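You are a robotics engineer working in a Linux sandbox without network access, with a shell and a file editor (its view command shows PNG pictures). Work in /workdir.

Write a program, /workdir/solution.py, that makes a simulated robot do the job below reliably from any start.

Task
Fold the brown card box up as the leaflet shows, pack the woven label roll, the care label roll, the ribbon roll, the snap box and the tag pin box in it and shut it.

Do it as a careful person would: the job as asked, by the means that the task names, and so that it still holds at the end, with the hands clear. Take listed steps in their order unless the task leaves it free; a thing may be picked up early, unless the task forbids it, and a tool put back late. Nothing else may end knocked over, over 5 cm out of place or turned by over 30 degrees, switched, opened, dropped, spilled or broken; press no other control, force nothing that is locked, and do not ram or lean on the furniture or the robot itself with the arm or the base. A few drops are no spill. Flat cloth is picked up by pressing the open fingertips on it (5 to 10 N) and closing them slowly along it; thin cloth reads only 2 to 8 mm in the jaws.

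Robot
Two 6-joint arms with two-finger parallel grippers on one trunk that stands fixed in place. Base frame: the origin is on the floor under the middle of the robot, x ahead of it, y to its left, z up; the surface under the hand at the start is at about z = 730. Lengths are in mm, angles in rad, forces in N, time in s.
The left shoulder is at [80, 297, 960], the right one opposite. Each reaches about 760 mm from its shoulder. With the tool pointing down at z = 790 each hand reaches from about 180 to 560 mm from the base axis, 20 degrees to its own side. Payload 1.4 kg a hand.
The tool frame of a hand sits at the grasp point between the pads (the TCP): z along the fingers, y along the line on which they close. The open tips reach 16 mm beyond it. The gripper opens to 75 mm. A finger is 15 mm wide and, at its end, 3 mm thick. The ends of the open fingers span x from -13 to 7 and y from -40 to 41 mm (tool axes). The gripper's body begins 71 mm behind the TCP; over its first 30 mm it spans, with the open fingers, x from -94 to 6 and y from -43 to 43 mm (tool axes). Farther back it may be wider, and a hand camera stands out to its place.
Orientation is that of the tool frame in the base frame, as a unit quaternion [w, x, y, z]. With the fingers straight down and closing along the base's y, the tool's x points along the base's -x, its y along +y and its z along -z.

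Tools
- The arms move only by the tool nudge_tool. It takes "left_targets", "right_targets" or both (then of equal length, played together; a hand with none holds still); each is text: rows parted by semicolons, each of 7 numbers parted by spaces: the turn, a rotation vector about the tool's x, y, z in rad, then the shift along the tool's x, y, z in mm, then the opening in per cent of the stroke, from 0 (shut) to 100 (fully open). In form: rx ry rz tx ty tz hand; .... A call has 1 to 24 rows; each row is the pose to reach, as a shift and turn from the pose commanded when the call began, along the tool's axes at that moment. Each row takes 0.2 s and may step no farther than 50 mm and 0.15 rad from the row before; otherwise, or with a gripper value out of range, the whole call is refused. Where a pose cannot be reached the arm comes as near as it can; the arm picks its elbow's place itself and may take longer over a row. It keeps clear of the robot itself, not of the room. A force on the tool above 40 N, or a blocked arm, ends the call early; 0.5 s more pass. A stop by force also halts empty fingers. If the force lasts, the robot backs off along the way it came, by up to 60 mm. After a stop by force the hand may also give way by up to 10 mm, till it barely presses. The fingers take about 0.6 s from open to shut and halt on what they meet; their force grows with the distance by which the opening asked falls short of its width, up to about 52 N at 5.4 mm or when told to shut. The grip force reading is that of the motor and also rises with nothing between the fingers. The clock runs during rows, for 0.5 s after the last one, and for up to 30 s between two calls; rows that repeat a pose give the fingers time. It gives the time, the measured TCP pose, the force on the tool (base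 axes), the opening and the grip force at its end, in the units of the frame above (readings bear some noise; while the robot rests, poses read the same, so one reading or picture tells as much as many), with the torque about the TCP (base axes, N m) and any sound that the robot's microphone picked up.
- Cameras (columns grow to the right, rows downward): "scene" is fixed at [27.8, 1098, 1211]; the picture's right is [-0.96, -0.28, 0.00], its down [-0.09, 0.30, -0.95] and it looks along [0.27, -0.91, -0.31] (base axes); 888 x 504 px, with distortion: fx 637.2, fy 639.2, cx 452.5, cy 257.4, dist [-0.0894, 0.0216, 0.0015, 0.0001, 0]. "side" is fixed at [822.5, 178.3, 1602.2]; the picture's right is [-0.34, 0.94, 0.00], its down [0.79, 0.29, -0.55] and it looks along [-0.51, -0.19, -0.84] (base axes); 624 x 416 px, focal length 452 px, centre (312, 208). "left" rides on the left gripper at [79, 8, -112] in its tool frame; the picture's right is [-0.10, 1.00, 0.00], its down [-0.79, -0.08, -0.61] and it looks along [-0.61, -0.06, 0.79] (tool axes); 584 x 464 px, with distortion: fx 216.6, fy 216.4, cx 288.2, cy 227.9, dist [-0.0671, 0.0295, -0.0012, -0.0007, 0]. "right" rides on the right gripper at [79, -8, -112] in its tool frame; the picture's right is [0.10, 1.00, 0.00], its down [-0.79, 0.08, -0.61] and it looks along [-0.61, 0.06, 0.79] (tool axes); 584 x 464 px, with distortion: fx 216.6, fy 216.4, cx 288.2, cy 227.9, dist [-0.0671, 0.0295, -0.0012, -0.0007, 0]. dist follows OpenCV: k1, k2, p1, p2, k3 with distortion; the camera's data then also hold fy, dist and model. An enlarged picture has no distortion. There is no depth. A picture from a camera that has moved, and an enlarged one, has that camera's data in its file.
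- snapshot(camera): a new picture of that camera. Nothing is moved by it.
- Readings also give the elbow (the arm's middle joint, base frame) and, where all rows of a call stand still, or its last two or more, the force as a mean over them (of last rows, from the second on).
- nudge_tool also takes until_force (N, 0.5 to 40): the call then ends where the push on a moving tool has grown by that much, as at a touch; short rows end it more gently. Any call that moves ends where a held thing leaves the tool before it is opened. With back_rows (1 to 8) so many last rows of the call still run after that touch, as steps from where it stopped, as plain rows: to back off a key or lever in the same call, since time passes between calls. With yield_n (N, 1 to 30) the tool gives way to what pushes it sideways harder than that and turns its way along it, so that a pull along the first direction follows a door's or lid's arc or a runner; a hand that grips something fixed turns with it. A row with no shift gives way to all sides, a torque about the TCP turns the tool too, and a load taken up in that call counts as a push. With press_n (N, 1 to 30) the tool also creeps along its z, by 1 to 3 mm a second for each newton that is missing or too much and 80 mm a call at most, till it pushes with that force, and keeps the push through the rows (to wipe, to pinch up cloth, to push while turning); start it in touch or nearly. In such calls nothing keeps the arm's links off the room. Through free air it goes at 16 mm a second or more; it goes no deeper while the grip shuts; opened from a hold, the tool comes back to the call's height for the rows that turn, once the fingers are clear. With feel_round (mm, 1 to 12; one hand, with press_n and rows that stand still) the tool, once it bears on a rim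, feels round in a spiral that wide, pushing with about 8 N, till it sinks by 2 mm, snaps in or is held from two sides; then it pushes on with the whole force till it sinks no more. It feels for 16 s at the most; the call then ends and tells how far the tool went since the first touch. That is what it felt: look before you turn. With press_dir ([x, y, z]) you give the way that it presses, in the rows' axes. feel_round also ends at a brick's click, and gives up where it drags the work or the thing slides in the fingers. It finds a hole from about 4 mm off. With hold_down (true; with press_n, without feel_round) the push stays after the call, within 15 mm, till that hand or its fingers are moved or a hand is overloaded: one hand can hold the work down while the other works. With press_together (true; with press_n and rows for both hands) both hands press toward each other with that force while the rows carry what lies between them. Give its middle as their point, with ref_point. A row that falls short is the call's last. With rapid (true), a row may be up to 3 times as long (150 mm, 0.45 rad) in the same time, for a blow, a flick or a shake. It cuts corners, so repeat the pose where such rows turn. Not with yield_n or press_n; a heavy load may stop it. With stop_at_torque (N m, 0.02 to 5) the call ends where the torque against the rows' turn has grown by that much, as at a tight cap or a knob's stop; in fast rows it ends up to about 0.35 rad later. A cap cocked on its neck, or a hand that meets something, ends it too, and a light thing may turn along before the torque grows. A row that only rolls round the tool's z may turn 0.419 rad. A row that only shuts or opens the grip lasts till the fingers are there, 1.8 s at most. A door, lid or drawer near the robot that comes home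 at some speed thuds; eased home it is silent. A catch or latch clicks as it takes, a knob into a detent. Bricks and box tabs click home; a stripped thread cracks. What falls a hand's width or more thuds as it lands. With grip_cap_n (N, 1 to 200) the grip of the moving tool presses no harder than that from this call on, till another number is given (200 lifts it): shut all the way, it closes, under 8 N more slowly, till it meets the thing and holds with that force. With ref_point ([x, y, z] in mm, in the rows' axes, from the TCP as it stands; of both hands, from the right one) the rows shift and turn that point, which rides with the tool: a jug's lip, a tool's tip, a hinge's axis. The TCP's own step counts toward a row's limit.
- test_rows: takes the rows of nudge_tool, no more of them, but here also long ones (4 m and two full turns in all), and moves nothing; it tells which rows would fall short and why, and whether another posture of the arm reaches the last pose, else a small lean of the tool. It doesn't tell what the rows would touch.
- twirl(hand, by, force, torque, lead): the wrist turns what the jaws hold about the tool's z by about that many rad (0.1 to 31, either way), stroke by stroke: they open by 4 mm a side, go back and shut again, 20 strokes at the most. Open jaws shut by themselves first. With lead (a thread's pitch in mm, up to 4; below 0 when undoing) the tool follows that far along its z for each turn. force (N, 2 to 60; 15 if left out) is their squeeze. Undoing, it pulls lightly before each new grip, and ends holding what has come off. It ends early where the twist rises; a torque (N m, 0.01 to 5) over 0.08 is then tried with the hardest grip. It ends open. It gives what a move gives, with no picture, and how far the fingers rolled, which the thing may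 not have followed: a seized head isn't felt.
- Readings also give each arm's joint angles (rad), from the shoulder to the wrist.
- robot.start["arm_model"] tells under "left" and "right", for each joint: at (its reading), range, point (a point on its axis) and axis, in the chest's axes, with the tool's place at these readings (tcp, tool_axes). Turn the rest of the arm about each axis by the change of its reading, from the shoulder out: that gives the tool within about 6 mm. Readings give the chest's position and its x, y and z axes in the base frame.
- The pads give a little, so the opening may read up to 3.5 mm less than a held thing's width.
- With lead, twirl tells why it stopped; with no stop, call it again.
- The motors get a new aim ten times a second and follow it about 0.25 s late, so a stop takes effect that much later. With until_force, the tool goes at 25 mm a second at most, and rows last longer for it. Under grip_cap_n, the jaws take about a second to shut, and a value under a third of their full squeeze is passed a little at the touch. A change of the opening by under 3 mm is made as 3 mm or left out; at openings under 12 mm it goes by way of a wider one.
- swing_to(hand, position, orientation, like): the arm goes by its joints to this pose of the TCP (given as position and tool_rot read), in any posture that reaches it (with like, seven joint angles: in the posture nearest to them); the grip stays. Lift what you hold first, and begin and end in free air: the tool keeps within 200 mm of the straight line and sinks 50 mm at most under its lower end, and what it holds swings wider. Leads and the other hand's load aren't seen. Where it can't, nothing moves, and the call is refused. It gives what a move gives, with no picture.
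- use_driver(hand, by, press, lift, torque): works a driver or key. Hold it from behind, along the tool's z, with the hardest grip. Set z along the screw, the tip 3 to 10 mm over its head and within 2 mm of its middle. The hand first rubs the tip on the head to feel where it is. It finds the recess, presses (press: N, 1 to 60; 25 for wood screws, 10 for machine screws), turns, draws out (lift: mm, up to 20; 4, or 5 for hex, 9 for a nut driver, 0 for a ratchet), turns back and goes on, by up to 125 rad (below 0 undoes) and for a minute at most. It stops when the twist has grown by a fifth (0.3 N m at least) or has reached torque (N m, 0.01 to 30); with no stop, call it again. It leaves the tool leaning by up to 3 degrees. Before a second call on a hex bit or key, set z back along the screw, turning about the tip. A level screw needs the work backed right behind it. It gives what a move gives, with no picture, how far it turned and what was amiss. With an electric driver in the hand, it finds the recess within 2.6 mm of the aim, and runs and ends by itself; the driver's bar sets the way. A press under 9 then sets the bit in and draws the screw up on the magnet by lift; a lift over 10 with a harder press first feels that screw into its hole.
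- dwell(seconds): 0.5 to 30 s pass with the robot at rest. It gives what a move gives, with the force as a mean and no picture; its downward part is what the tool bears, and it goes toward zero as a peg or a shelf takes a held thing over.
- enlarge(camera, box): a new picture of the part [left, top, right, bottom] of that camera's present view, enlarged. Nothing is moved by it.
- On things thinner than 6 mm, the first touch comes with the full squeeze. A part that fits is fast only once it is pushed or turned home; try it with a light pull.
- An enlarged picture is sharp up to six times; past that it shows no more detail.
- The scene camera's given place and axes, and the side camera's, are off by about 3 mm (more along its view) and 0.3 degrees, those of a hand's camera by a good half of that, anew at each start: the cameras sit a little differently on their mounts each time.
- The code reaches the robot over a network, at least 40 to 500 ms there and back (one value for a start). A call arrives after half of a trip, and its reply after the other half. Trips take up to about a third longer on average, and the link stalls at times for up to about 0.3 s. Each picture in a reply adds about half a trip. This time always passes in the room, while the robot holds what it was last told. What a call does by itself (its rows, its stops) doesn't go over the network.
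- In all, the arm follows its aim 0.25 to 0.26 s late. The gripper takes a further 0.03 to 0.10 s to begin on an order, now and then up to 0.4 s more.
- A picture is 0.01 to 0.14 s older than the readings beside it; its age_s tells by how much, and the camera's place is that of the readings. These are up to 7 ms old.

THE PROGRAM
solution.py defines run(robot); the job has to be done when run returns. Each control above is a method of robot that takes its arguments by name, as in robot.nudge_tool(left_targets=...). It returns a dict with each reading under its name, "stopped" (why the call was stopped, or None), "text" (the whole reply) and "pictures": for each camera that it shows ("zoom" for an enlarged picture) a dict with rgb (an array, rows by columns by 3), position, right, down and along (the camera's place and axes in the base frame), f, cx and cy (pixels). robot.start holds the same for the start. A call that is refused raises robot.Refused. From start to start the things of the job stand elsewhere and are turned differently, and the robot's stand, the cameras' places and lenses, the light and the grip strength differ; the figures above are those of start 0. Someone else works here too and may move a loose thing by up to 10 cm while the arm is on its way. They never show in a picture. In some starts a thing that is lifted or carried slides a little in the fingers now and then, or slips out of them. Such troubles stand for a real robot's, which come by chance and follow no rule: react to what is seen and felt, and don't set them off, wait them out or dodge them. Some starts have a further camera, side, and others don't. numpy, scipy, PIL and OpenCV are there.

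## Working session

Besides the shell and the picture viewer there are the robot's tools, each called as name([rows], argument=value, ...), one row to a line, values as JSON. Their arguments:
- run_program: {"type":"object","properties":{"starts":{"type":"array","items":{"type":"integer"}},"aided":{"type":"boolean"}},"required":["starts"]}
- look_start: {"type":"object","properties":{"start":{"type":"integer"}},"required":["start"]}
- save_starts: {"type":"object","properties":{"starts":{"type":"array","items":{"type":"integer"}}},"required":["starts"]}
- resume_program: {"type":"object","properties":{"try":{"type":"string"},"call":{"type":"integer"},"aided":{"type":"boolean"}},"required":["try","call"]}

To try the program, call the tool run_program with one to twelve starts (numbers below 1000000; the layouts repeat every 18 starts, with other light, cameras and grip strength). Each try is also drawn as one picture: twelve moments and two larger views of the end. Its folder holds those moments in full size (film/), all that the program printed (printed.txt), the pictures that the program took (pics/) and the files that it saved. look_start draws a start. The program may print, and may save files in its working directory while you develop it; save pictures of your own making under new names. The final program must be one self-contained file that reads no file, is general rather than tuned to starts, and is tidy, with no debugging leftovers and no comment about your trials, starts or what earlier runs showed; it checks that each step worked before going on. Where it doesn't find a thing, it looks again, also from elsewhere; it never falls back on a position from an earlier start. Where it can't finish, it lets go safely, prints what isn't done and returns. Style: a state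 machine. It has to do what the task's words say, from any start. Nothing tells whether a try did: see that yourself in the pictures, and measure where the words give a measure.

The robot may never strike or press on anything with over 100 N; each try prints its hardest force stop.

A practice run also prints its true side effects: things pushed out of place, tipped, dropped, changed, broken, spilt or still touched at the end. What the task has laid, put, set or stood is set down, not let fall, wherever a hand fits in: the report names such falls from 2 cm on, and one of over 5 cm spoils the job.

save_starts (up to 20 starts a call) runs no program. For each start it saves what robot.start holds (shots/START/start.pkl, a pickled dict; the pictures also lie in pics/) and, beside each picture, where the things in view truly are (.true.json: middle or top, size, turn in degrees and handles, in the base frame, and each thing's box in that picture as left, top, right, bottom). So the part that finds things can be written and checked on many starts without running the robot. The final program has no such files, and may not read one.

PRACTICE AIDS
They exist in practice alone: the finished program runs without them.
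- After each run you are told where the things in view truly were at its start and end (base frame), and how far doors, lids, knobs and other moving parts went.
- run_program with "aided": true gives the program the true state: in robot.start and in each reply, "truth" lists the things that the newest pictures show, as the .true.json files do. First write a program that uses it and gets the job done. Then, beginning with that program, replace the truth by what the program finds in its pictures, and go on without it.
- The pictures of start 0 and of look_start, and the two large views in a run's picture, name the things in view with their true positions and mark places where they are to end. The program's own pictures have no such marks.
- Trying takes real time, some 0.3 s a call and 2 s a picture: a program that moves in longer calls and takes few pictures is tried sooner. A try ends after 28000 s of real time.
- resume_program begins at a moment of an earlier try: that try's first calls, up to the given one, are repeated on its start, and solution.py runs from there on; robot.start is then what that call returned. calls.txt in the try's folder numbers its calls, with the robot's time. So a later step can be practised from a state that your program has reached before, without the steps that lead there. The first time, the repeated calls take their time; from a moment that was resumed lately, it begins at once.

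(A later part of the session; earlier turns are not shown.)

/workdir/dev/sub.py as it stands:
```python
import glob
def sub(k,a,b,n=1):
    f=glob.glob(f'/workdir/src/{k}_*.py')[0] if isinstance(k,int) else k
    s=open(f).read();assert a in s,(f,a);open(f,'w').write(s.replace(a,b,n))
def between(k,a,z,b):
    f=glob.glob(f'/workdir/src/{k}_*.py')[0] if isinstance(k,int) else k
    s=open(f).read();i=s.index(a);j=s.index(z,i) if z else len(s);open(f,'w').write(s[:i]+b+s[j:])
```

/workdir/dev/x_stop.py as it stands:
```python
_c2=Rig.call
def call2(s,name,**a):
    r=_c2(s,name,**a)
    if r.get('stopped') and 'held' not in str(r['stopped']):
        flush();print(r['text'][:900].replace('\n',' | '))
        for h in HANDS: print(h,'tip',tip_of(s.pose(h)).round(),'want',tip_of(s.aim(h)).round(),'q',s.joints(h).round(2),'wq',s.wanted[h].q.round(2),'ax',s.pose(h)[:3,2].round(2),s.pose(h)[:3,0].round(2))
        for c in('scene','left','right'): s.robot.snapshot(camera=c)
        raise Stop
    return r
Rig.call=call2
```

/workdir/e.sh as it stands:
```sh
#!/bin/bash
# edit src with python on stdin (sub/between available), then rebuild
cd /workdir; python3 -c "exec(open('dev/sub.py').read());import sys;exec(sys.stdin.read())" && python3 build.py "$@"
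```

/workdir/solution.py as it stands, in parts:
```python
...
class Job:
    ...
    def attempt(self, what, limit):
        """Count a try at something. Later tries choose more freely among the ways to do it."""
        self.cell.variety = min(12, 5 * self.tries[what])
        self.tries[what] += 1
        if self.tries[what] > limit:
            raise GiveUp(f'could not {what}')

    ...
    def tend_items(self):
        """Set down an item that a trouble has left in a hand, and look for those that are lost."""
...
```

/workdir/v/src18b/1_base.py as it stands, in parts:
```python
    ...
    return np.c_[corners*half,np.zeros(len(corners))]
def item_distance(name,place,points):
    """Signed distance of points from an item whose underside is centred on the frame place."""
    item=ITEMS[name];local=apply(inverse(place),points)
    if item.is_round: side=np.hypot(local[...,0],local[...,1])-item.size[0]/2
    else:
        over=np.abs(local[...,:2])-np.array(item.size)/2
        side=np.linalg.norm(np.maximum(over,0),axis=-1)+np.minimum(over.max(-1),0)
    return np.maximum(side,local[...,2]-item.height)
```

```bash
cd /workdir; cat src/7_packing.py src/3_finding.py
```

```text
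"§ Moving the items"
SURE=0.8
PLAY=11
AMPLE=14
CLEAR=38
DRAW=40
CARRY_HEIGHTS=(35,62,90,130,180)
GRASP_LEANS=(-15,0,8,16,24,31,37,42,47)
class Hold(namedtuple('Hold','name hand lean turn')):
    """How a hand holds an item: the fingers lean by so many degrees, in a plane turned from the item's x."""
    def span(self): return ITEMS[self.name].size[int(abs(np.cos(self.turn))>0.7)]
    def bearing(self,point):
        x,y,_=from_shoulder(self.hand,point);return np.arctan2(y,x)
    def roll(self,place): return wrap(yaw_of(place)+self.turn-self.bearing(place[:3,3]))
    def step(self,point,yaw,width):
        """The jaws round the item when the middle of its underside is at point."""
        c,s=cos_sin(self.lean);ahead=rot_z(yaw)[:,0];along=s*ahead-c*UP
        tip=point+4*s*ahead+(7+3*abs(s))*UP
        return Step(tool(tip,along,-ahead),width)
    def at(self,place,width): return self.step(place[:3,3],yaw_of(place)+self.turn,width)
def hold_slack(cell,hold,place,obstacles):
    """The slack with which a hand can pick an item up at a place, or set it down there."""
    if abs(hold.roll(place))>1.9: return -99
    step=hold.at(place,hold.span()+PLAY);slack=cell.rate(hold.hand,[step.up(height) for height in(0,30,60,85)],obstacles)[0]
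    return min(slack,2*finger_gap(step,obstacles)-4,AMPLE)
def hold_value(cell,hold,place,slack):
    awkward=abs(hold.lean)/8+abs(hold.roll(place))
    return slack+2*min(slack-3,0)-awkward-cell.variety*cell.random.random()
def spot_items(cell,picture,names,middle,half):
    """Look for items round a point, on the table and in the box. Returns the sure finds as (score, place)."""
    camera=cell.belief.camera(picture);finds={}
    for name in names:
        score,place=find_item(name,picture,camera,middle,half,TABLE)
        if score>=SURE and cell.is_over_floor(place):
            score,place=find_item(name,picture,camera,place[:3,3],(15,15),TABLE+2*HALF_CARD)
        if score>=SURE: finds[name]=(score,place)
    return finds
def search(cell,names):
    """Look over the table from one place after another until the items are found. Returns those missing."""
    best={};names=list(names)
    for name in names: cell.forget(name)
    for x,sideways,lean in((490,125,0.45),(480,340,0.45),(400,125,0),(380,340,0),(520,220,0.7)):
        height=max(TABLE+165,cell.obstacles()[:,2].max(initial=0)+50)
        x,sideways=[x,sideways]+cell.variety*cell.random.uniform(-3,3,2)
        goals={hand:cell.viewpoint(hand,[x,-MIRROR[hand]*sideways,height],lean) for hand in HANDS}
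        for picture in cell.pictures_from(goals):
            eye=cell.belief.camera(picture)[:3,3]
            for name,(score,place) in spot_items(cell,picture,names,eye+[110+160*lean,0,0],(230,260)).items():
                value=min(score,1.3)-np.linalg.norm(place[:3,3]-eye)/500
                if value>best.get(name,(-np.inf,))[0]: best[name]=(value,place)
        if len(best)==len(names) and(sideways>300 or min(value for value,_ in best.values())>0.5): break
    for name,(_,place) in best.items(): cell.note(name,place)
    return[name for name in names if name not in best]
def slot_places(cell,hold):
    """The free slots with the ways to lie in them, as (place, cost). The awkward near slot goes first."""
    item=ITEMS[hold.name];taken=[local[:2,3] for name,local in cell.packed.items() if name!=hold.name]
    room=cdist(item.slots,taken+[(0,999)]).min(1);box=cell.belief.box()
    slots=[slot for slot,gap in zip(item.slots,room) if gap>=min(47,room.max())]
    turns=np.radians(np.arange(0,360,15 if item.is_round else 180))
    return[(box@frame(rot_z(turn),[*slot,HALF_CARD]),slot[0]*box[0,0]/12) for slot,turn in product(slots,turns)]
def spare_places(cell,name,origin,zone,later):
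    """Free places on the table outside a zone, as (place, cost); best if handy among later obstacles."""
    x,y=np.meshgrid(np.arange(cell.far_bound-42,max(300,cell.near_edge+60),-12),np.arange(cell.right_bound+65,cell.left_bound-50,12))
    spots=np.c_[x.ravel(),y.ravel()];others=[place[:2,3] for place in cell.items.values()]
    room=np.minimum(cdist(spots,zone).min(1)-CLEAR-4,cdist(spots,others+[(0,0)]).min(1)-70)
    reach=np.hypot(spots[:,0]-60,np.abs(spots[:,1])-300)
    costs=np.maximum(0,20-room)/4+np.maximum(0,reach-540)/8+np.linalg.norm(spots-origin,axis=1)/80;chosen=[]
    for i in np.argsort(costs):
        if room[i]>0 and reach[i]<660 and all(np.linalg.norm(spots[i]-spots[j])>45 for j in chosen): chosen.append(i)
    is_round=ITEMS[name].is_round;places=[]
    holds=[Hold(name,hand,lean,np.radians(turn)) for hand,lean,turn in product(HANDS,(0,16,24),range(0,360,30) if is_round else(90,270))]
    for i in chosen[:22]:
        for yaw in range(0,360,30):
            place=frame(rot_z(np.radians(yaw)),[*spots[i],TABLE])
            if yaw==0 or not is_round: ease=max(hold_slack(cell,hold,place,later) for hold in holds)
            places.append((place,costs[i]+np.clip(8-ease,0,14)))
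    return places
def best_place(cell,hold,spare):
    """The best place for a held item, in a slot or else among some spare places, as (slack, value, place)."""
    obstacles=cell.obstacles(skip=[hold.name]);best=(-99,-np.inf,None)
    for place,cost in sorted(slot_places(cell,hold) if spare is None else spare,key=lambda entry:entry[1]):
        if AMPLE-cost<best[1]: break
        slack=hold_slack(cell,hold,place,obstacles);value=hold_value(cell,hold,place,slack)-cost
        if slack>-15 and value>best[1]: best=(slack,value,place)
    return best
def plan_hold(cell,name,spare=None):
    """The best hold for taking an item to a slot, or to a spare place. Returns it with its slack."""
    place=cell.places()[name];obstacles=cell.obstacles(skip=[name]);best=(-np.inf,None,-99);picks={}
    for hand,lean,turn in product(HANDS,GRASP_LEANS,np.arange(0,360,15 if ITEMS[name].is_round else 90)):
        hold=Hold(name,hand,lean,np.radians(turn));slack=hold_slack(cell,hold,place,obstacles)
        value=hold_value(cell,hold,place,slack);kind=(hand,lean,hold.span())
        if slack>-15 and value>picks.get(kind,(-np.inf,))[0]: picks[kind]=(value,hold,slack)
    for value,hold,slack in picks.values():
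        slack_there,value_there,_=best_place(cell,hold,spare)
        if value+value_there>best[0]: best=(value+value_there,hold,min(slack,slack_there))
    return best[1:]
def is_held(cell,hold): return -7<cell.opening(hold.hand)-hold.span()<4
def sight_item(cell,name,hand,step_at):
    """Hover above the step at an item, and find the item from close by. Returns its place."""
    planned=place=cell.places()[name];cell.travel({hand:step_at(place).up(85),OTHER[hand]:None})
    for height in(85,50):
        cell.move(hand,[step_at(place).up(height)],hold=1);picture=cell.snapshot(hand)
        finds=spot_items(cell,picture,[name],place[:3,3],(30,30)) or spot_items(cell,picture,[name],place[:3,3],(130,130))
        if not finds and height==50: break
        if not finds: cell.forget(name);raise Moved(f'the {name} is not where it was')
        place=finds[name][1];turned=wrap(2*(yaw_of(place)-yaw_of(planned)))/2*(not ITEMS[name].is_round)
        place=frame(rot_z(yaw_of(planned)+turned),place[:3,3]);cell.note(name,place)
        if apart(place,planned)[0]>16 or abs(turned)>0.2: raise Moved(f'the {name} has moved')
    return place
def draw_nearer(cell,name):
    """Set a fingertip on an item that lies too far off to be gripped, and draw it towards the arm."""
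    place=cell.items[name];obstacles=cell.obstacles(skip=[name]);options=[]
    def at(choice,place,drawn=0):
        hand,out,roll,way=choice;tip=place[:3,3]+ITEMS[name].height*UP-8*way
        return Step(frame(p=drawn*way)@leaning(hand,tip,out,0,roll),0,-4*UP+2*way*(drawn>0))
    def key_steps(choice): return[at(choice,place),at(choice,place).up(85),at(choice,place,DRAW)]
    def cost_of(choice):
        hand,out,_,way=choice;track=place[:3,3]+np.outer(np.linspace(0,DRAW,5),way)
        room=cdist(track[:,:2],obstacles[:,:2]).min()-ITEMS[name].size[0]/2
        return 4*out+25*(way@unit(from_shoulder(hand,place[:3,3]))+1)+2*max(0,15-room)
    for hand in HANDS:
        ways=[rot_z(swerve)@unit(-from_shoulder(hand,place[:3,3])) for swerve in(-0.8,-0.4,0,0.4,0.8)]
        choices=product([hand],(0.6,0.9,1.2,1.5,1.9),(-1.6,-1.1,1.1,1.6),ways)
        options+=cell.options(choices,key_steps,cost_of,obstacles,[hand])
    choice=cell.best(sorted(options,key=lambda option:-option.value)).choice;hand=choice[0]
    place=sight_item(cell,name,hand,lambda place:at(choice,place))
    shifted=cell.creep(hand,at(choice,place).up(12))@place;press=at(choice,shifted)
    cell.move(hand,[press.slack(),press._replace(force=press.force/2),press],30,hold=3);before=cell.pose(hand)
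    cell.move(hand,[at(choice,shifted,drawn) for drawn in(5,DRAW)],50,hold=3)
    cell.note(name,frame(p=(cell.pose(hand)[:3,3]-before[:3,3])*[1,1,0])@place);cell.let_go(hand)
def pick_up(cell,hold):
    """Look at an item from close by, take it, and check that it is in the jaws."""
    name,hand=hold.name,hold.hand;place=cell.places()[name];obstacles=cell.obstacles(skip=[name])
    width=next((w for w in(OPEN,hold.span()+20) if finger_gap(hold.at(place,w),obstacles)>6),hold.span()+PLAY)
    place=sight_item(cell,name,hand,lambda place:hold.at(place,width))
    step=hold.at(place,width);step=step._replace(pose=cell.creep(hand,step.up(26))@step.pose)
    cell.move(hand,[step],50,hold=1)
    if cell.pose(hand)[2,3]>hold.at(place,width).pose[2,3]+8: raise Trouble(f'the fingers did not get round the {name}')
    cell.move(hand,[step._replace(width=0)],hold=6,grip_cap_n=14)
    if not is_held(cell,hold): raise Trouble(f'the {name} was missed')
    cell.hold=hold;cell.forget(name)
    return place
def carry_way(cell,hold,start,end):
    """Steps from one place to above another, each as low as a wide berth round all things allows."""
    obstacles=cell.obstacles();tall=obstacles[obstacles[:,2]>TABLE+55];detours=[[]];m=MIRROR[hold.hand]
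    if len(tall):
        passes=sorted((tall[:,1].min()-25,tall[:,1].max()+35),key=lambda y:abs(y-start[1,3]))
        detours+=[[(tall[:,0].max()+berth,y) for y in ys] for ys in(passes,passes[1:]) for berth in(66,90)]
    def at(point,roll,lean,height):
        return hold._replace(lean=lean).step(np.r_[point,TABLE+height],hold.bearing(point)+roll,hold.span())
    def value_of(step):
        slack,balls,_=cell.rate(hold.hand,[step])
        if balls is None: return slack
        berth=(cdist(balls[0,BULK],obstacles).min(1)-RADII[BULK]).min()
        return min(0,slack-6,berth-24,finger_gap(step,obstacles)-15)-(step.pose[2,3]-TABLE)/20
    def lowest(point,roll,lean):
        least=obstacles[np.linalg.norm(obstacles[:,:2]-point,axis=1)<ITEMS[hold.name].size[0]/2+26,2].max(initial=0)-TABLE+12+abs(lean-hold.lean)/4
        heights=[height for height in CARRY_HEIGHTS if height>=least] or[least]
        return max(heights,key=lambda height:value_of(at(point,roll,lean,height)))
    best=(-np.inf,None)
    for(more_roll,lean),detour in product(((0,hold.lean),(0,28),(0.45*m,28),(0.9*m,28)),detours):
        corners=np.array([start[:2,3],*detour,end[:2,3]])
        legs=[np.linspace(a,b,int(np.linalg.norm(b-a)/22)+2)[1:] for a,b in zip(corners,corners[1:])]
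        points=np.vstack([corners[:1],*legs]);midway=np.minimum(1,2.2*np.sin(np.linspace(0,np.pi,len(points))))
        rolls=np.linspace(hold.roll(start),hold.roll(end),len(points))+midway*more_roll
        stations=list(zip(points,rolls,hold.lean+midway*(lean-hold.lean)))
        index=np.arange(len(stations))
        heights=([lowest(*station) for station in stations]-25*np.abs(index[:,None]-index)).max(1)
        steps=[at(*station,height) for station,height in zip(stations,heights)]
        values=[value_of(step) for step in steps];value=min(values)+sum(values)/16
        if value>best[0]: best=(value,steps)
        if min(values)>-4.8: break
    return[step._replace(width=0) for step in best[1]]
def set_down(cell,start,spare):
    """Carry the held item to a slot, or to a spare place, and let go once it stands."""
    hold=cell.hold;hand=hold.hand;place=best_place(cell,hold,spare)[2]
    if place is None: raise Trouble(f'there is no place for the {hold.name}')
    way=carry_way(cell,hold,start,place)
    cell.move(hand,way[:1],60,carrying=True);cell.move(hand,way[1:],130,0.7,carrying=True)
    if spare is None:
        before=cell.belief.box();cell.look(hand);place=cell.belief.box()@inverse(before)@place
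    if not is_held(cell,hold): raise Trouble(f'the {hold.name} has slipped out')
    step=hold.at(place,0);above=62 if spare is None else 25
    step=step._replace(pose=cell.creep(hand,step.up(above),carrying=True)@step.pose)
    cell.move(hand,[step.up(10)],60,carrying=True)
    cell.move(hand,[step.adding(-1.5*UP)],30,hold=1,carrying=True)
    if cell.pose(hand)[2,3]>hold.at(place,0).pose[2,3]+13: raise Trouble(f'the {hold.name} met something on its way down')
    opened=step._replace(width=hold.span()+PLAY);cell.hold=None;cell.note(hold.name,place)
    cell.move(hand,[step]+[opened]*4+[opened.up(25),opened.up(80)],60)
def fits(name,local):
    """Whether an item at this place in the box's frame leaves room for the lid's wings and flap."""
    x,y,_=apply(local,item_outline(name)).T
    return np.abs(x).max()<89 and y.min()>-54 and y.max()<65
"§ Finding the items"
def find_table_edge(belief,picture,limit):
    """The x of the table's near edge: the farthest long line across the view up to a limit, or None."""
    corner,step=np.array([130,-540]),2;pixels,seen=picture.plan_view(belief.camera(picture),corner,(540,120),step,TABLE)
    card=picture.box_mask(belief.view(picture),panel_frames(belief.angles()))
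    clear=cv2.erode(sample(picture.free*(1-card),pixels),np.ones((1,7),np.uint8))>0.9
    slope=cv2.blur(cv2.Sobel(sample(picture.light,pixels),-1,1,0,scale=1/8),(1,9))
    on_line=cv2.dilate(np.abs(slope),np.ones((1,5),np.uint8))>0.012
    share=(on_line&clear).sum(0)/np.maximum(clear.sum(0),150);lines=corner[0]+step*(np.flatnonzero(share>0.65)-2)
    return max(lines[lines<=limit],default=None)
def colour_map(picture,colour):
    """How much each pixel looks like the body of an item of that colour."""
    red,yellow=picture.red,picture.yellow
    if colour=='red': return np.clip(red-np.abs(yellow),0,1.3)
    if colour=='blue': return ramp(-yellow,0.05,0.35)*ramp(-red,0.02,0.2)
    if colour=='green': return ramp(-red,0.05,0.35)*ramp(yellow,0.0,0.15)
    return picture.light if colour=='white' else -picture.light
def ring_mean(layer,inner,outer,sector=None):
    y,x=np.mgrid[-outer:outer+1,-outer:outer+1];ring=(np.hypot(x,y)>=inner)&(np.hypot(x,y)<=outer)
    if sector is not None: ring&=np.abs(wrap(np.arctan2(y,x)-sector*np.pi/3))<np.pi/6
    return cv2.filter2D(layer,-1,np.float32(ring/ring.sum()))
def ring_roughness(layer,inner,outer):
    """How much a ring varies, beyond the even slope that shading gives."""
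    mean=ring_mean(layer,inner,outer);variance=ring_mean(layer**2,inner,outer)-mean**2
    for ticks in np.indices(layer.shape,np.float32):
        variance-=(ring_mean(layer*ticks,inner,outer)-mean*ticks)**2*4/(inner**2+outer**2)
    return np.sqrt(np.maximum(variance,0))
def roll_response(colour,layer,tint):
    """How well a roll is centred on each pixel of a plan view at 1 mm a pixel; 1 is a sure match."""
    sectors=range(6)
    if colour=='white':
        steps=np.sort([ring_mean(layer,17,21,s)-ring_mean(layer,25,29,s) for s in sectors],0)
        core=ring_mean(layer,8,10);groove=np.minimum(ring_mean(layer,0,4),ring_mean(layer,13,16))-core
        plain=ramp(ring_roughness(layer,13,20),0.16,0.08)*ramp(ring_mean(tint,12,20),0.25,0.15)
        return np.sqrt(np.maximum(steps[1]+steps[2],0)*np.maximum(groove+0.005,0)/0.015)*plain
    body=np.min([ring_mean(layer,12,19,s) for s in sectors],0);response=body-ring_mean(layer,0,8)
    if colour=='red': return response/0.35*ramp(body,0.35,0.6)
    own=ring_mean(tint,12,19)
    contrasts=[np.maximum(body-ring_mean(layer,27,31,s),2*(ring_mean(tint,27,31,s)-own)) for s in sectors]
    return response/0.6*ramp(np.sort(contrasts,0)[2],0.1,0.35)*ramp(own,0.6,0.4)
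def match_carton(name,layer,slant):
    """Match a small box's label, rim and sides in a plan view. Returns the score, the pixel and the turn."""
    half=45;best=(0,None,0)
    def paint(corners):
        mask=np.zeros((2*half+1,)*2,np.uint8)
        return np.float32(cv2.fillConvexPoly(mask,cv2.convexHull(np.int32((corners[:,:2]+half)*8)),1,shift=3))
    for offsets in(np.arange(0,180,9),np.arange(-6,7,1.5)):
        for yaw in best[2]+np.radians(offsets):
            top,label=(item_outline(name,grow)@rot_z(yaw).T for grow in(0,-3.5))
            template=cv2.GaussianBlur(paint(np.r_[top,top+slant])-paint(label),(0,0),1.2)
            _,peak,_,at=cv2.minMaxLoc(cv2.matchTemplate(layer,template,cv2.TM_CCOEFF_NORMED))
            if peak>best[0]: best=(peak,np.array(at)+half,yaw)
    return best[0]/0.6,best[1],best[2]
def find_item(name,picture,camera,middle,half,z):
    """Look for an item standing at height z within half (x, y) of middle. Returns a score and its place."""
    item=ITEMS[name];top=z+item.height;edge=36
    colour=np.float32(colour_map(picture,item.colour))
    def plan(middle,half):
        corner=np.round(middle[:2])-half
        return corner,*picture.plan_view(camera,corner,(2*half[1]+1,2*half[0]+1),1,top)
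    corner,pixels,seen=plan(middle,np.array(half)+edge);layer=sample(colour,pixels)
    if item.is_round:
        tint=sample(np.float32(np.hypot(picture.red,picture.yellow)),pixels)
        response=roll_response(item.colour,layer,tint)*(ring_mean(np.float32(seen),0,24)>0.97)
        _,score,_,at=cv2.minMaxLoc(cv2.GaussianBlur(response,(0,0),1.5)[edge:-edge,edge:-edge])
        return score,frame(p=[*(corner+at+edge),z])
    _,amount,_,at=cv2.minMaxLoc(ring_mean(layer,0,34)[edge:-edge,edge:-edge])
    if amount<0.04: return 0,None
    middle=corner+at+edge;corner,pixels,seen=plan(middle,np.array([75,75]))
    slant=(camera[:3,3]-[*middle,top])*item.height/(camera[2,3]-z)
    score,at,yaw=match_carton(name,sample(colour,pixels),slant)
    if at is None or not seen[at[1]-28:at[1]+29,at[0]-28:at[0]+29].all(): return 0,None
    return score,frame(rot_z(yaw),[*(corner+at),z])
```

```bash
cd /workdir; ./e.sh final <<'EOF'
sub(8,"'walls':(372,48,42,5)","'walls':(368,48,42,5)")
sub(8,"self.attempt(f'fold the {name}',10);self.tend_items()","self.attempt(f'fold the {name}',14);self.tend_items()")
EOF
cp solution.py v/checkpoint2.py; python3 -m pyflakes solution.py 2>&1 | head; grep -n -i -E "open\(|pickle|truth|start [0-9]|trial|debug|OPT" solution.py | head; wc solution.py; sed -n 1,60p solution.py; tail -75 solution.py
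```

```text
3447 lines; long: []
python3.13: No module named pyflakes
1115:    def send(self, targets, carrying=False, **options):
1126:            reply = self.call('nudge_tool', **texts, **options)
1166:    def play(self, paths, hold=0, **options):
1177:        self.send(targets, **options)
1197:    def move(self, hand, steps, speed=80, turn=0.6, hold=0, **options):
1198:        self.play({hand: self.line(hand, steps, speed, turn)}, hold, **options)
1200:    def move_both(self, steps, speed=80, hold=0, **options):
1201:        self.play({hand: self.line(hand, steps[hand], speed) for hand in steps}, hold, **options)
1203:    def stay(self, hand, rows, **options):
1204:        self.play({hand: [self.wanted[hand]] * rows}, **options)
  3447  17931 148294 solution.py
"""Fold the brown card box, pack the three rolls and the two small boxes in it, and shut it.

Lengths are in mm, forces in N, arm angles in rad and crease angles in degrees (0 is flat).
The arms are soft, so a push is made by commanding the joints past the pose by load over stiffness.
Folded card springs back to about 0.6 of its fold, so a crease that has to stand is overfolded.
"""

import re
from collections import Counter, namedtuple
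from contextlib import suppress
from functools import cached_property
from itertools import product

import cv2
import numpy as np
from scipy.spatial import KDTree
from scipy.spatial.distance import cdist
from scipy.spatial.transform import Rotation

HANDS = ('left', 'right')
OTHER = {'left': 'right', 'right': 'left'}
MIRROR = {'left': -1.0, 'right': 1.0}
TABLE = 730.0
UP = np.array([0, 0, 1.0])
OPEN = 75.0


class Trouble(Exception):
    """A step could not go on as planned."""


class Moved(Trouble):
    """A thing is no longer where the step was planned for it."""


# ------------------------------------------------------------------------------------------------------------
# Geometry
# ------------------------------------------------------------------------------------------------------------


def unit(v):
    v = np.asarray(v, float)
    return v / np.linalg.norm(v)


def wrap(angle):
    return (angle + np.pi) % (2 * np.pi) - np.pi


def cos_sin(degrees):
    return np.cos(np.radians(degrees)), np.sin(np.radians(degrees))


def rot_x(a):
    c, s = np.cos(a), np.sin(a)
    return np.array([[1, 0, 0], [0, c, -s], [0, s, c]])


def rot_y(a):
    c, s = np.cos(a), np.sin(a)
        if slack < (2 if tries == 1 else -3) and name in cell.items and tries % 3:
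            self.set_aside(name, self.zone([]))
            return self.pack
        if hold is None:
            raise Trouble(f'no way to pack the {name} was found')
        set_down(cell, pick_up(cell, hold), None)
        self.check_contents()
        return self.pack

    def check_contents(self):
        cell = self.cell
        names = list(cell.packed)
        pictures = cell.observe()
        finds = [
            spot_items(cell, picture, names, self.belief.box()[:3, 3], (110, 110)) for picture in pictures
        ]
        for name in names:
            cell.forget(name)
            seen = [found[name] for found in finds if name in found]
            if seen:
                cell.note(name, max(seen, key=lambda find: find[0])[1])

    def gape(self):
        return 180 - self.belief.angle('back') - self.belief.angle('lid')

    def shut(self):
        self.attempt('shut the lid', 8)
        if self.tries['shut the lid'] == 1:
            self.cell.observe('back', 'lid', 'flap')
        if self.gape() > 50:
            self.position('contents')
        self.work_on('back', 'lid', 'flap')
        if self.gape() < 12:
            press_lid(self.cell)
        else:
            Lid(self.cell).shut()
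        return self.check

    def check(self):
        """Let the card settle with the hands off, and see that the lid has stayed down."""
        self.cell.travel(dict.fromkeys(HANDS))
        self.cell.call('dwell', seconds=5)
        self.check_creases()
        if self.gape() > (3 if self.tries['shut the lid'] < 3 else 6) or self.belief.angle('flap') < 75:
            return self.shut
        self.cell.observe(*SIDES)
        self.cell.travel(dict.fromkeys(HANDS))
        if min(map(self.belief.angle, SIDES)) < 75:
            raise GiveUp('a side of the box leans out')
        return None

    def abandon(self, reason):
        """Let go safely and tell what is left to do."""
        with suppress(Trouble):
            self.cell.withdraw()
        with suppress(Trouble):
            if self.cell.hold:
                self.tend_items()
        with suppress(Trouble):
            self.cell.travel(dict.fromkeys(HANDS))
        unpacked = ', '.join(name for name in ITEMS if name not in self.cell.packed) or 'nothing'
        lid = 'shut' if self.gape() < 6 else 'open'
        print(
            f'Not done: {reason} (state {self.state.__name__}). The lid is {lid}. Still to pack: {unpacked}.'
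        )


def run(robot):
    job = Job(robot)
    try:
        job.run()
    except GiveUp as reason:
        job.abandon(reason)
    else:
        print('The box is folded, packed and shut.')
```

```bash
cd /workdir; python3 - <<'EOF'
import ast,re
s=open('solution.py').read();t=ast.parse(s)
names=set()
for n in ast.walk(t):
    if isinstance(n,(ast.FunctionDef,ast.ClassDef)): names.add(n.name)
for n in t.body:
    if isinstance(n,ast.Assign):
        for x in ast.walk(n.targets[0]):
            if isinstance(x,ast.Name): names.add(x.id)
print([n for n in names if len(re.findall(r'\b'+n+r'\b',s))<2])
for f in ast.walk(t):
    if isinstance(f,ast.FunctionDef):
        st={x.id for x in ast.walk(f) if isinstance(x,ast.Name) and isinstance(x.ctx,ast.Store)}|{a.arg for a in f.args.args}
        ld={x.id for x in ast.walk(f) if isinstance(x,ast.Name) and isinstance(x.ctx,ast.Load)}
        u=st-ld-{'_','self'}
        if u: print(f.name,f.lineno,u)
EOF
```

```text
['item_distance']
find_table_edge 882 {'seen'}
```

```bash
cd /workdir; python3 - <<'EOF'
s=open('src/1_base.py').read();i=s.index('def item_distance');open('src/1_base.py','w').write(s[:i])
s=open('src/3_finding.py').read();s=s.replace("step=np.array([130,-540]),2;pixels,seen=picture","step=np.array([130,-540]),2;pixels,_=picture");open('src/3_finding.py','w').write(s)
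EOF
python3 build.py final; cp solution.py v/checkpoint2.py; grep -E '^\s*(#|""")' solution.py | grep -v -- '-----' | sed -n 12,62p | cut -c1-130; python3 -c "import solution"
```

```text
3435 lines; long: []
    """How far a point of the hand gives way, in mm per newton."""
# The box and its contents
# The box's frame lies in the middle of its floor: x towards the right side, y towards the lid.
# A roll's size is its diameter twice; slots are places for the item in the box's frame.
    """Indices of a panel and of all panels that hang on it."""
    """For each panel, the map from the flat blank to the folded box."""
    """Points round every panel: the panel's index, the point, the rim's direction and its normal."""
    """Points all over every panel: the panel's index and the point."""
    """The flat blank at 1 mm a pixel, with each panel's index."""
    """Which points in the box's frame lie behind some panel when seen from eye."""
    """The item's outline about its middle, at the height of its underside."""
# Pictures
    """One picture with its lens, its reported camera pose and maps of its colours."""
        """The colour cast: the nearly grey colour that is commonest, counted together with its card brown."""
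        """Where a level grid falls in the picture (rows along y, columns along x), and what is in view."""
        """Paint a polygon that is given in the camera's frame."""
        """The rims of all panels as seen: point on the blank, pixel, outward normal, weight, in view."""
        """Those rim points that stand out against the background."""
        """For each pixel: how much it speaks for card, and the slope of its brightness along x and y."""
        """How well the box's outline fits the card, and the rims of some panels lie on edges."""
        """Search along the normals for the end of the card: offsets, which were found, which are unhidden."""
# The estimate of the box and of the robot's own errors
    """A Gaussian estimate of the arms' errors, the cameras' errors, the box's pose and its creases."""
        """A crease's frame: x outward along the parent panel, y along the crease, z off the parent's face."""
        """Points on those parts of the box that rise above the table."""
        """The box's frame as the picture's camera sees it."""
        """The pixels of some rim points, and how they move along their normals with the state."""
        """Fit the box's outline. The result is kept if that share of it matches; the share is returned."""
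        """Fit a picture of the flat blank by a camera that may be far from where it is thought to be."""
        """Try all angles of some creases, starting from what is expected and from other guesses."""
        """Search the table for the box's outline, turned by up to turn. Returns its pose and the fit."""
# Finding the items
    """The x of the table's near edge: the farthest long line across the view up to a limit, or None."""
    """How much each pixel looks like the body of an item of that colour."""
    """How much a ring varies, beyond the even slope that shading gives."""
    """How well a roll is centred on each pixel of a plan view at 1 mm a pixel; 1 is a sure match."""
    """Match a small box's label, rim and sides in a plan view. Returns the score, the pixel and the turn."""
    """Look for an item standing at height z within half (x, y) of middle. Returns a score and its place."""
# Moving the soft arms
    """A tool pose with the jaws' opening, and the force that the hand is to put on a point."""
# An arm whose command is much farther ahead of it than this counts as blocked.
    """Cut each hand's (pose, width) targets into rows that are short enough, keeping the hands in step."""
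    """Both arms. It keeps account of what was commanded, as all motion is relative to that."""
        """Where the step's point of contact has really got to."""
        """The pose to command so that the soft arm bears the row's load at the row's angles."""
        """Give up the motion of hands whose call has ended early."""
        """Play (pose, width) targets. Card that slips from the jaws is no trouble; a carried item is.
        """
        """Give hands whose commanded pose is in doubt an absolute one. They must be in free air."""
        """Play each hand's rows together, and keep the last for hold more rows."""
        """Rows that go straight from step to step."""
```

run_program(starts=[202,203,204,205,206,207,208,209,210,211,212,213])

```text
start 202: the program ran to its end; ended at 1855 s after 847 calls; force stops 0; side effects: none; picture: runs/143_start202/film.png
truly, at the start (base frame, mm): brown card box middle [379.0, 28.0, 731.0], turned 177.0 degrees; woven label roll middle [491.0, -284.0, 739.0], turned 12.0 degrees; brown card box inside top [379.0, 26.0, 733.0], turned 177.0 degrees; care label roll middle [602.0, -163.0, 740.0], turned -83.0 degrees; ribbon roll middle [576.0, 24.0, 738.0], turned -171.0 degrees; snap box middle [693.0, 242.0, 740.0], turned 122.0 degrees; tag pin box middle [600.0, 123.0, 740.0], turned -125.0 degrees; spare label bundle middle [335.0, 522.0, 742.0], turned -84.0 degrees; small square tray middle [370.0, 410.0, 741.0], turned -90.0 degrees; thread reel middle [415.0, 520.0, 757.0], turned 90.0 degrees; brown card box lid flap middle [367.0, -225.0, 731.0], turned to 0.0 degrees (shut 90.0, open 0.0); folded yellow t-shirt middle [575.0, 450.0, 761.0], turned -89.0 degrees; folded yellow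 t-shirt middle [585.0, 454.0, 740.0], turned -91.0 degrees; brown card box inner wall middle [386.0, 168.0, 731.0], turned to 0.0 degrees (shut 90.0, open 0.0); brown card box right lid wing middle [262.0, -143.0, 731.0], turned to 0.0 degrees (shut 90.0, open 0.0); brown card box right front ear middle [264.0, 125.0, 731.0], turned to -0.0 degrees (shut 90.0, open 0.0)
truly, at the end (base frame, mm): brown card box middle [381.0, 75.0, 731.0], turned -175.0 degrees; woven label roll middle [325.0, 43.0, 742.0], turned 62.0 degrees; brown card box inside top [381.0, 73.0, 733.0], turned -175.0 degrees; care label roll middle [382.0, 45.0, 743.0], turned -27.0 degrees; ribbon roll middle [432.0, 55.0, 741.0], turned -152.0 degrees; snap box middle [338.0, 102.0, 743.0], turned 6.0 degrees; tag pin box middle [413.0, 107.0, 743.0], turned -175.0 degrees; small square tray middle [370.0, 410.0, 741.0], turned -90.0 degrees; brown card box wall top middle [376.0, 138.0, 777.0], turned to 89.1 degrees (shut 90.0, open 0.0); brown card box right front ear middle [309.0, 133.0, 753.0], turned to 89.6 degrees (shut 90.0, open 0.0); brown card box front wall middle [376.0, 142.0, 754.0], turned to 89.3 degrees (shut 90.0, open 0.0); spare label bundle middle [335.0, 522.0, 742.0], turned -84.0 degrees; brown card box inner wall middle [376.0, 134.0, 755.0], turned to 89.9 degrees (shut 90.0, open 0.0); brown card box lid flap middle [390.0, -45.0, 891.0], turned to 78.1 degrees (shut 90.0, open 0.0); thread reel middle [415.0, 520.0, 757.0], turned 90.0 degrees; brown card box left front ear middle [444.0, 144.0, 754.0], turned to 89.6 degrees (shut 90.0, open 0.0)
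truly, parts that move: brown card box lid flap turns from 90 (shut) to 0 (open) degrees: 0 at the start, 0 to 139.9 on the way, 78.1 at the end; brown card box inner wall turns from 90 (shut) to 0 (open) degrees: 0 at the start, -0.5 to 108.5 on the way, 89.9 at the end; brown card box right lid wing turns from 90 (shut) to 0 (open) degrees: 0 at the start, 0 to 172 on the way, 89.6 at the end; brown card box right front ear turns from 90 (shut) to 0 (open) degrees: -0 at the start, -78.8 to 167.6 on the way, 89.6 at the end; brown card box wall top turns from 90 (shut) to 0 (open) degrees: -0 at the start, -0.2 to 99.1 on the way, 89.1 at the end; brown card box front wall turns from 90 (shut) to 0 (open) degrees: -0 at the start, -0.2 to 91.3 on the way, 89.3 at the end; brown card box back wall turns from 90 (shut) to 0 (open) degrees: -0 at the start, -1.6 to 91.2 on the way, 61.9 at the end; brown card box lid turns from 90 (shut) to 0 (open) degrees: -0 at the start, -3.5 to 42.8 on the way, 22.3 at the end
pack: stopped: stopped in row 12 (right hand): the held thing left the tool; the commanded pose is now the measured one
check: the box was not recognised
check: the box was not recognised
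check: the box was not recognised
check: the box was not recognised
check: the box was not recognised
check: the box was not recognised
check: the box was not recognised
check: the box was not recognised
check: the box was not recognised
check: the box was not recognised
check: the box was not recognised
check: the box was not recognised
check: the box was not recognised
check: the box was not recognised
check: the box was not recognised
check: the box was not recognised
check: the box was not recognised
Not done: could not get past check (state check). The lid is shut. Still to pack: nothing.

start 203: the program ran to its end; ended at 1353 s after 779 calls; force stops 0; side effects: none; picture: runs/143_start203/film.png
truly, at the start (base frame, mm): brown card box middle [327.0, 156.0, 731.0], turned 165.0 degrees; woven label roll middle [448.0, -174.0, 739.0], turned -93.0 degrees; brown card box inside top [327.0, 154.0, 733.0], turned 165.0 degrees; care label roll middle [504.0, -13.0, 740.0], turned 75.0 degrees; ribbon roll middle [549.0, 77.0, 738.0], turned 100.0 degrees; snap box middle [524.0, 168.0, 740.0], turned 53.0 degrees; tag pin box middle [537.0, 280.0, 740.0], turned 174.0 degrees; brown card box lid middle [283.0, -12.0, 731.0], turned to -0.0 degrees (shut 90.0, open 0.0); brown card box front wall middle [350.0, 242.0, 731.0], turned to -0.0 degrees (shut 90.0, open 0.0); brown card box wall top middle [356.0, 267.0, 731.0], turned to -0.0 degrees (shut 90.0, open 0.0); brown card box lid flap middle [263.0, -89.0, 731.0], turned to 0.0 degrees (shut 90.0, open 0.0); brown card box inner wall middle [363.0, 292.0, 731.0], turned to 0.0 degrees (shut 90.0, open 0.0); brown card box right front ear middle [235.0, 275.0, 731.0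], turned to -0.0 degrees (shut 90.0, open 0.0); brown card box back wall middle [304.0, 70.0, 731.0], turned to -0.0 degrees (shut 90.0, open 0.0); brown card box right lid wing middle [177.0, 13.0, 731.0], turned to 0.0 degrees (shut 90.0, open 0.0); brown card box left lid wing middle [387.0, -42.0, 731.0], turned to 0.0 degrees (shut 90.0, open 0.0)
truly, at the end (base frame, mm): brown card box middle [392.0, 32.0, 731.0], turned -175.0 degrees; woven label roll middle [335.0, -1.0, 742.0], turned -58.0 degrees; brown card box inside top [392.0, 30.0, 733.0], turned -175.0 degrees; care label roll middle [391.0, 5.0, 743.0], turned 5.0 degrees; ribbon roll middle [449.0, 10.0, 741.0], turned 71.0 degrees; snap box middle [349.0, 54.0, 743.0], turned -174.0 degrees; tag pin box middle [425.0, 64.0, 743.0], turned 6.0 degrees; small square tray middle [270.0, 510.0, 741.0], turned -90.0 degrees; brown card box wall top middle [386.0, 95.0, 777.0], turned to 89.0 degrees (shut 90.0, open 0.0); brown card box right front ear middle [319.0, 89.0, 754.0], turned to 89.6 degrees (shut 90.0, open 0.0); brown card box front wall middle [386.0, 98.0, 754.0], turned to 89.4 degrees (shut 90.0, open 0.0); brown card box inner wall middle [387.0, 91.0, 755.0], turned to 90.4 degrees (shut 90.0, open 0.0); brown card box lid flap middle [387.0, 87.0, 752.0], turned to 83.5 degrees (shut 90.0, open 0.0); folded yellow t-shirt middle [475.0, 551.0, 761.0], turned -89.0 degrees; brown card box left front ear middle [454.0, 101.0, 754.0], turned to 89.6 degrees (shut 90.0, open 0.0); folded yellow t-shirt middle [485.0, 555.0, 740.0], turned -91.0 degrees
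truly, parts that move: brown card box lid turns from 90 (shut) to 0 (open) degrees: -0 at the start, -3.2 to 95.7 on the way, 95.7 at the end; brown card box front wall turns from 90 (shut) to 0 (open) degrees: -0 at the start, -0.3 to 91 on the way, 89.4 at the end; brown card box wall top turns from 90 (shut) to 0 (open) degrees: -0 at the start, -0.8 to 98.9 on the way, 89 at the end; brown card box lid flap turns from 90 (shut) to 0 (open) degrees: 0 at the start, 0 to 107.8 on the way, 83.5 at the end; brown card box inner wall turns from 90 (shut) to 0 (open) degrees: 0 at the start, -0.7 to 111.4 on the way, 90.4 at the end; brown card box right front ear turns from 90 (shut) to 0 (open) degrees: -0 at the start, -78.8 to 163.8 on the way, 89.6 at the end; brown card box back wall turns from 90 (shut) to 0 (open) degrees: -0 at the start, -1.7 to 90.6 on the way, 87.4 at the end; brown card box right lid wing turns from 90 (shut) to 0 (open) degrees: 0 at the start, 0 to 172 on the way, 89.6 at the end
clear: the fingers did not get round the snap box
pack: a pose was out of reach
pack: a pose was out of reach
The box is folded, packed and shut.

start 204: the program ran to its end; ended at 1386 s after 777 calls; force stops 0; side effects: none; picture: runs/143_start204/film.png
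truly, at the start (base frame, mm): brown card box middle [326.0, 84.0, 731.0], turned 149.0 degrees; woven label roll middle [503.0, -229.0, 739.0], turned -2.0 degrees; brown card box inside top [325.0, 82.0, 733.0], turned 149.0 degrees; care label roll middle [425.0, -132.0, 740.0], turned 92.0 degrees; ribbon roll middle [532.0, -12.0, 738.0], turned 151.0 degrees; snap box middle [551.0, 72.0, 740.0], turned 71.0 degrees; tag pin box middle [546.0, 265.0, 740.0], turned -179.0 degrees; brown card box left lid wing middle [330.0, -123.0, 731.0], turned to 0.0 degrees (shut 90.0, open 0.0); brown card box left back ear middle [383.0, -53.0, 731.0], turned to 0.0 degrees (shut 90.0, open 0.0); brown card box lid middle [238.0, -65.0, 731.0], turned to -0.0 degrees (shut 90.0, open 0.0); brown card box front wall middle [372.0, 160.0, 731.0], turned to -0.0 degrees (shut 90.0, open 0.0); brown card box right side middle [224.0, 144.0, 731.0], turned to 0.0 degrees (shut 90.0, open 0.0); brown card box right front ear middle [271.0, 223.0, 731.0], turned to -0.0 degrees (shut 90.0, open 0.0); brown card box back wall middle [281.0, 7.0, 731.0], turned to -0.0 degrees (shut 90.0, open 0.0); brown card box wall top middle [385.0, 183.0, 731.0], turned to -0.0 degrees (shut 90.0, open 0.0); brown card box inner wall middle [398.0, 205.0, 731.0], turned to -0.0 degrees (shut 90.0, open 0.0)
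truly, at the end (base frame, mm): brown card box middle [375.0, 24.0, 731.0], turned -176.0 degrees; woven label roll middle [321.0, -6.0, 742.0], turned 16.0 degrees; brown card box inside top [375.0, 22.0, 733.0], turned -176.0 degrees; care label roll middle [376.0, -5.0, 743.0], turned 111.0 degrees; ribbon roll middle [434.0, 2.0, 741.0], turned 64.0 degrees; snap box middle [332.0, 47.0, 743.0], turned 4.0 degrees; tag pin box middle [409.0, 53.0, 743.0], turned -176.0 degrees; small square tray middle [270.0, 410.0, 741.0], turned -90.0 degrees; thread reel middle [315.0, 520.0, 757.0], turned 90.0 degrees; folded yellow t-shirt middle [475.0, 450.0, 761.0], turned -89.0 degrees; folded yellow t-shirt middle [485.0, 454.0, 740.0], turned -91.0 degrees; brown card box wall top middle [371.0, 87.0, 777.0], turned to 88.1 degrees (shut 90.0, open 0.0); brown card box right front ear middle [303.0, 83.0, 754.0], turned to 89.6 degrees (shut 90.0, open 0.0); brown card box front wall middle [371.0, 91.0, 754.0], turned to 89.4 degrees (shut 90.0, open 0.0); brown card box inner wall middle [371.0, 84.0, 755.0], turned to 91.2 degrees (shut 90.0, open 0.0); brown card box lid flap middle [371.0, 79.0, 752.0], turned to 83.7 degrees (shut 90.0, open 0.0)
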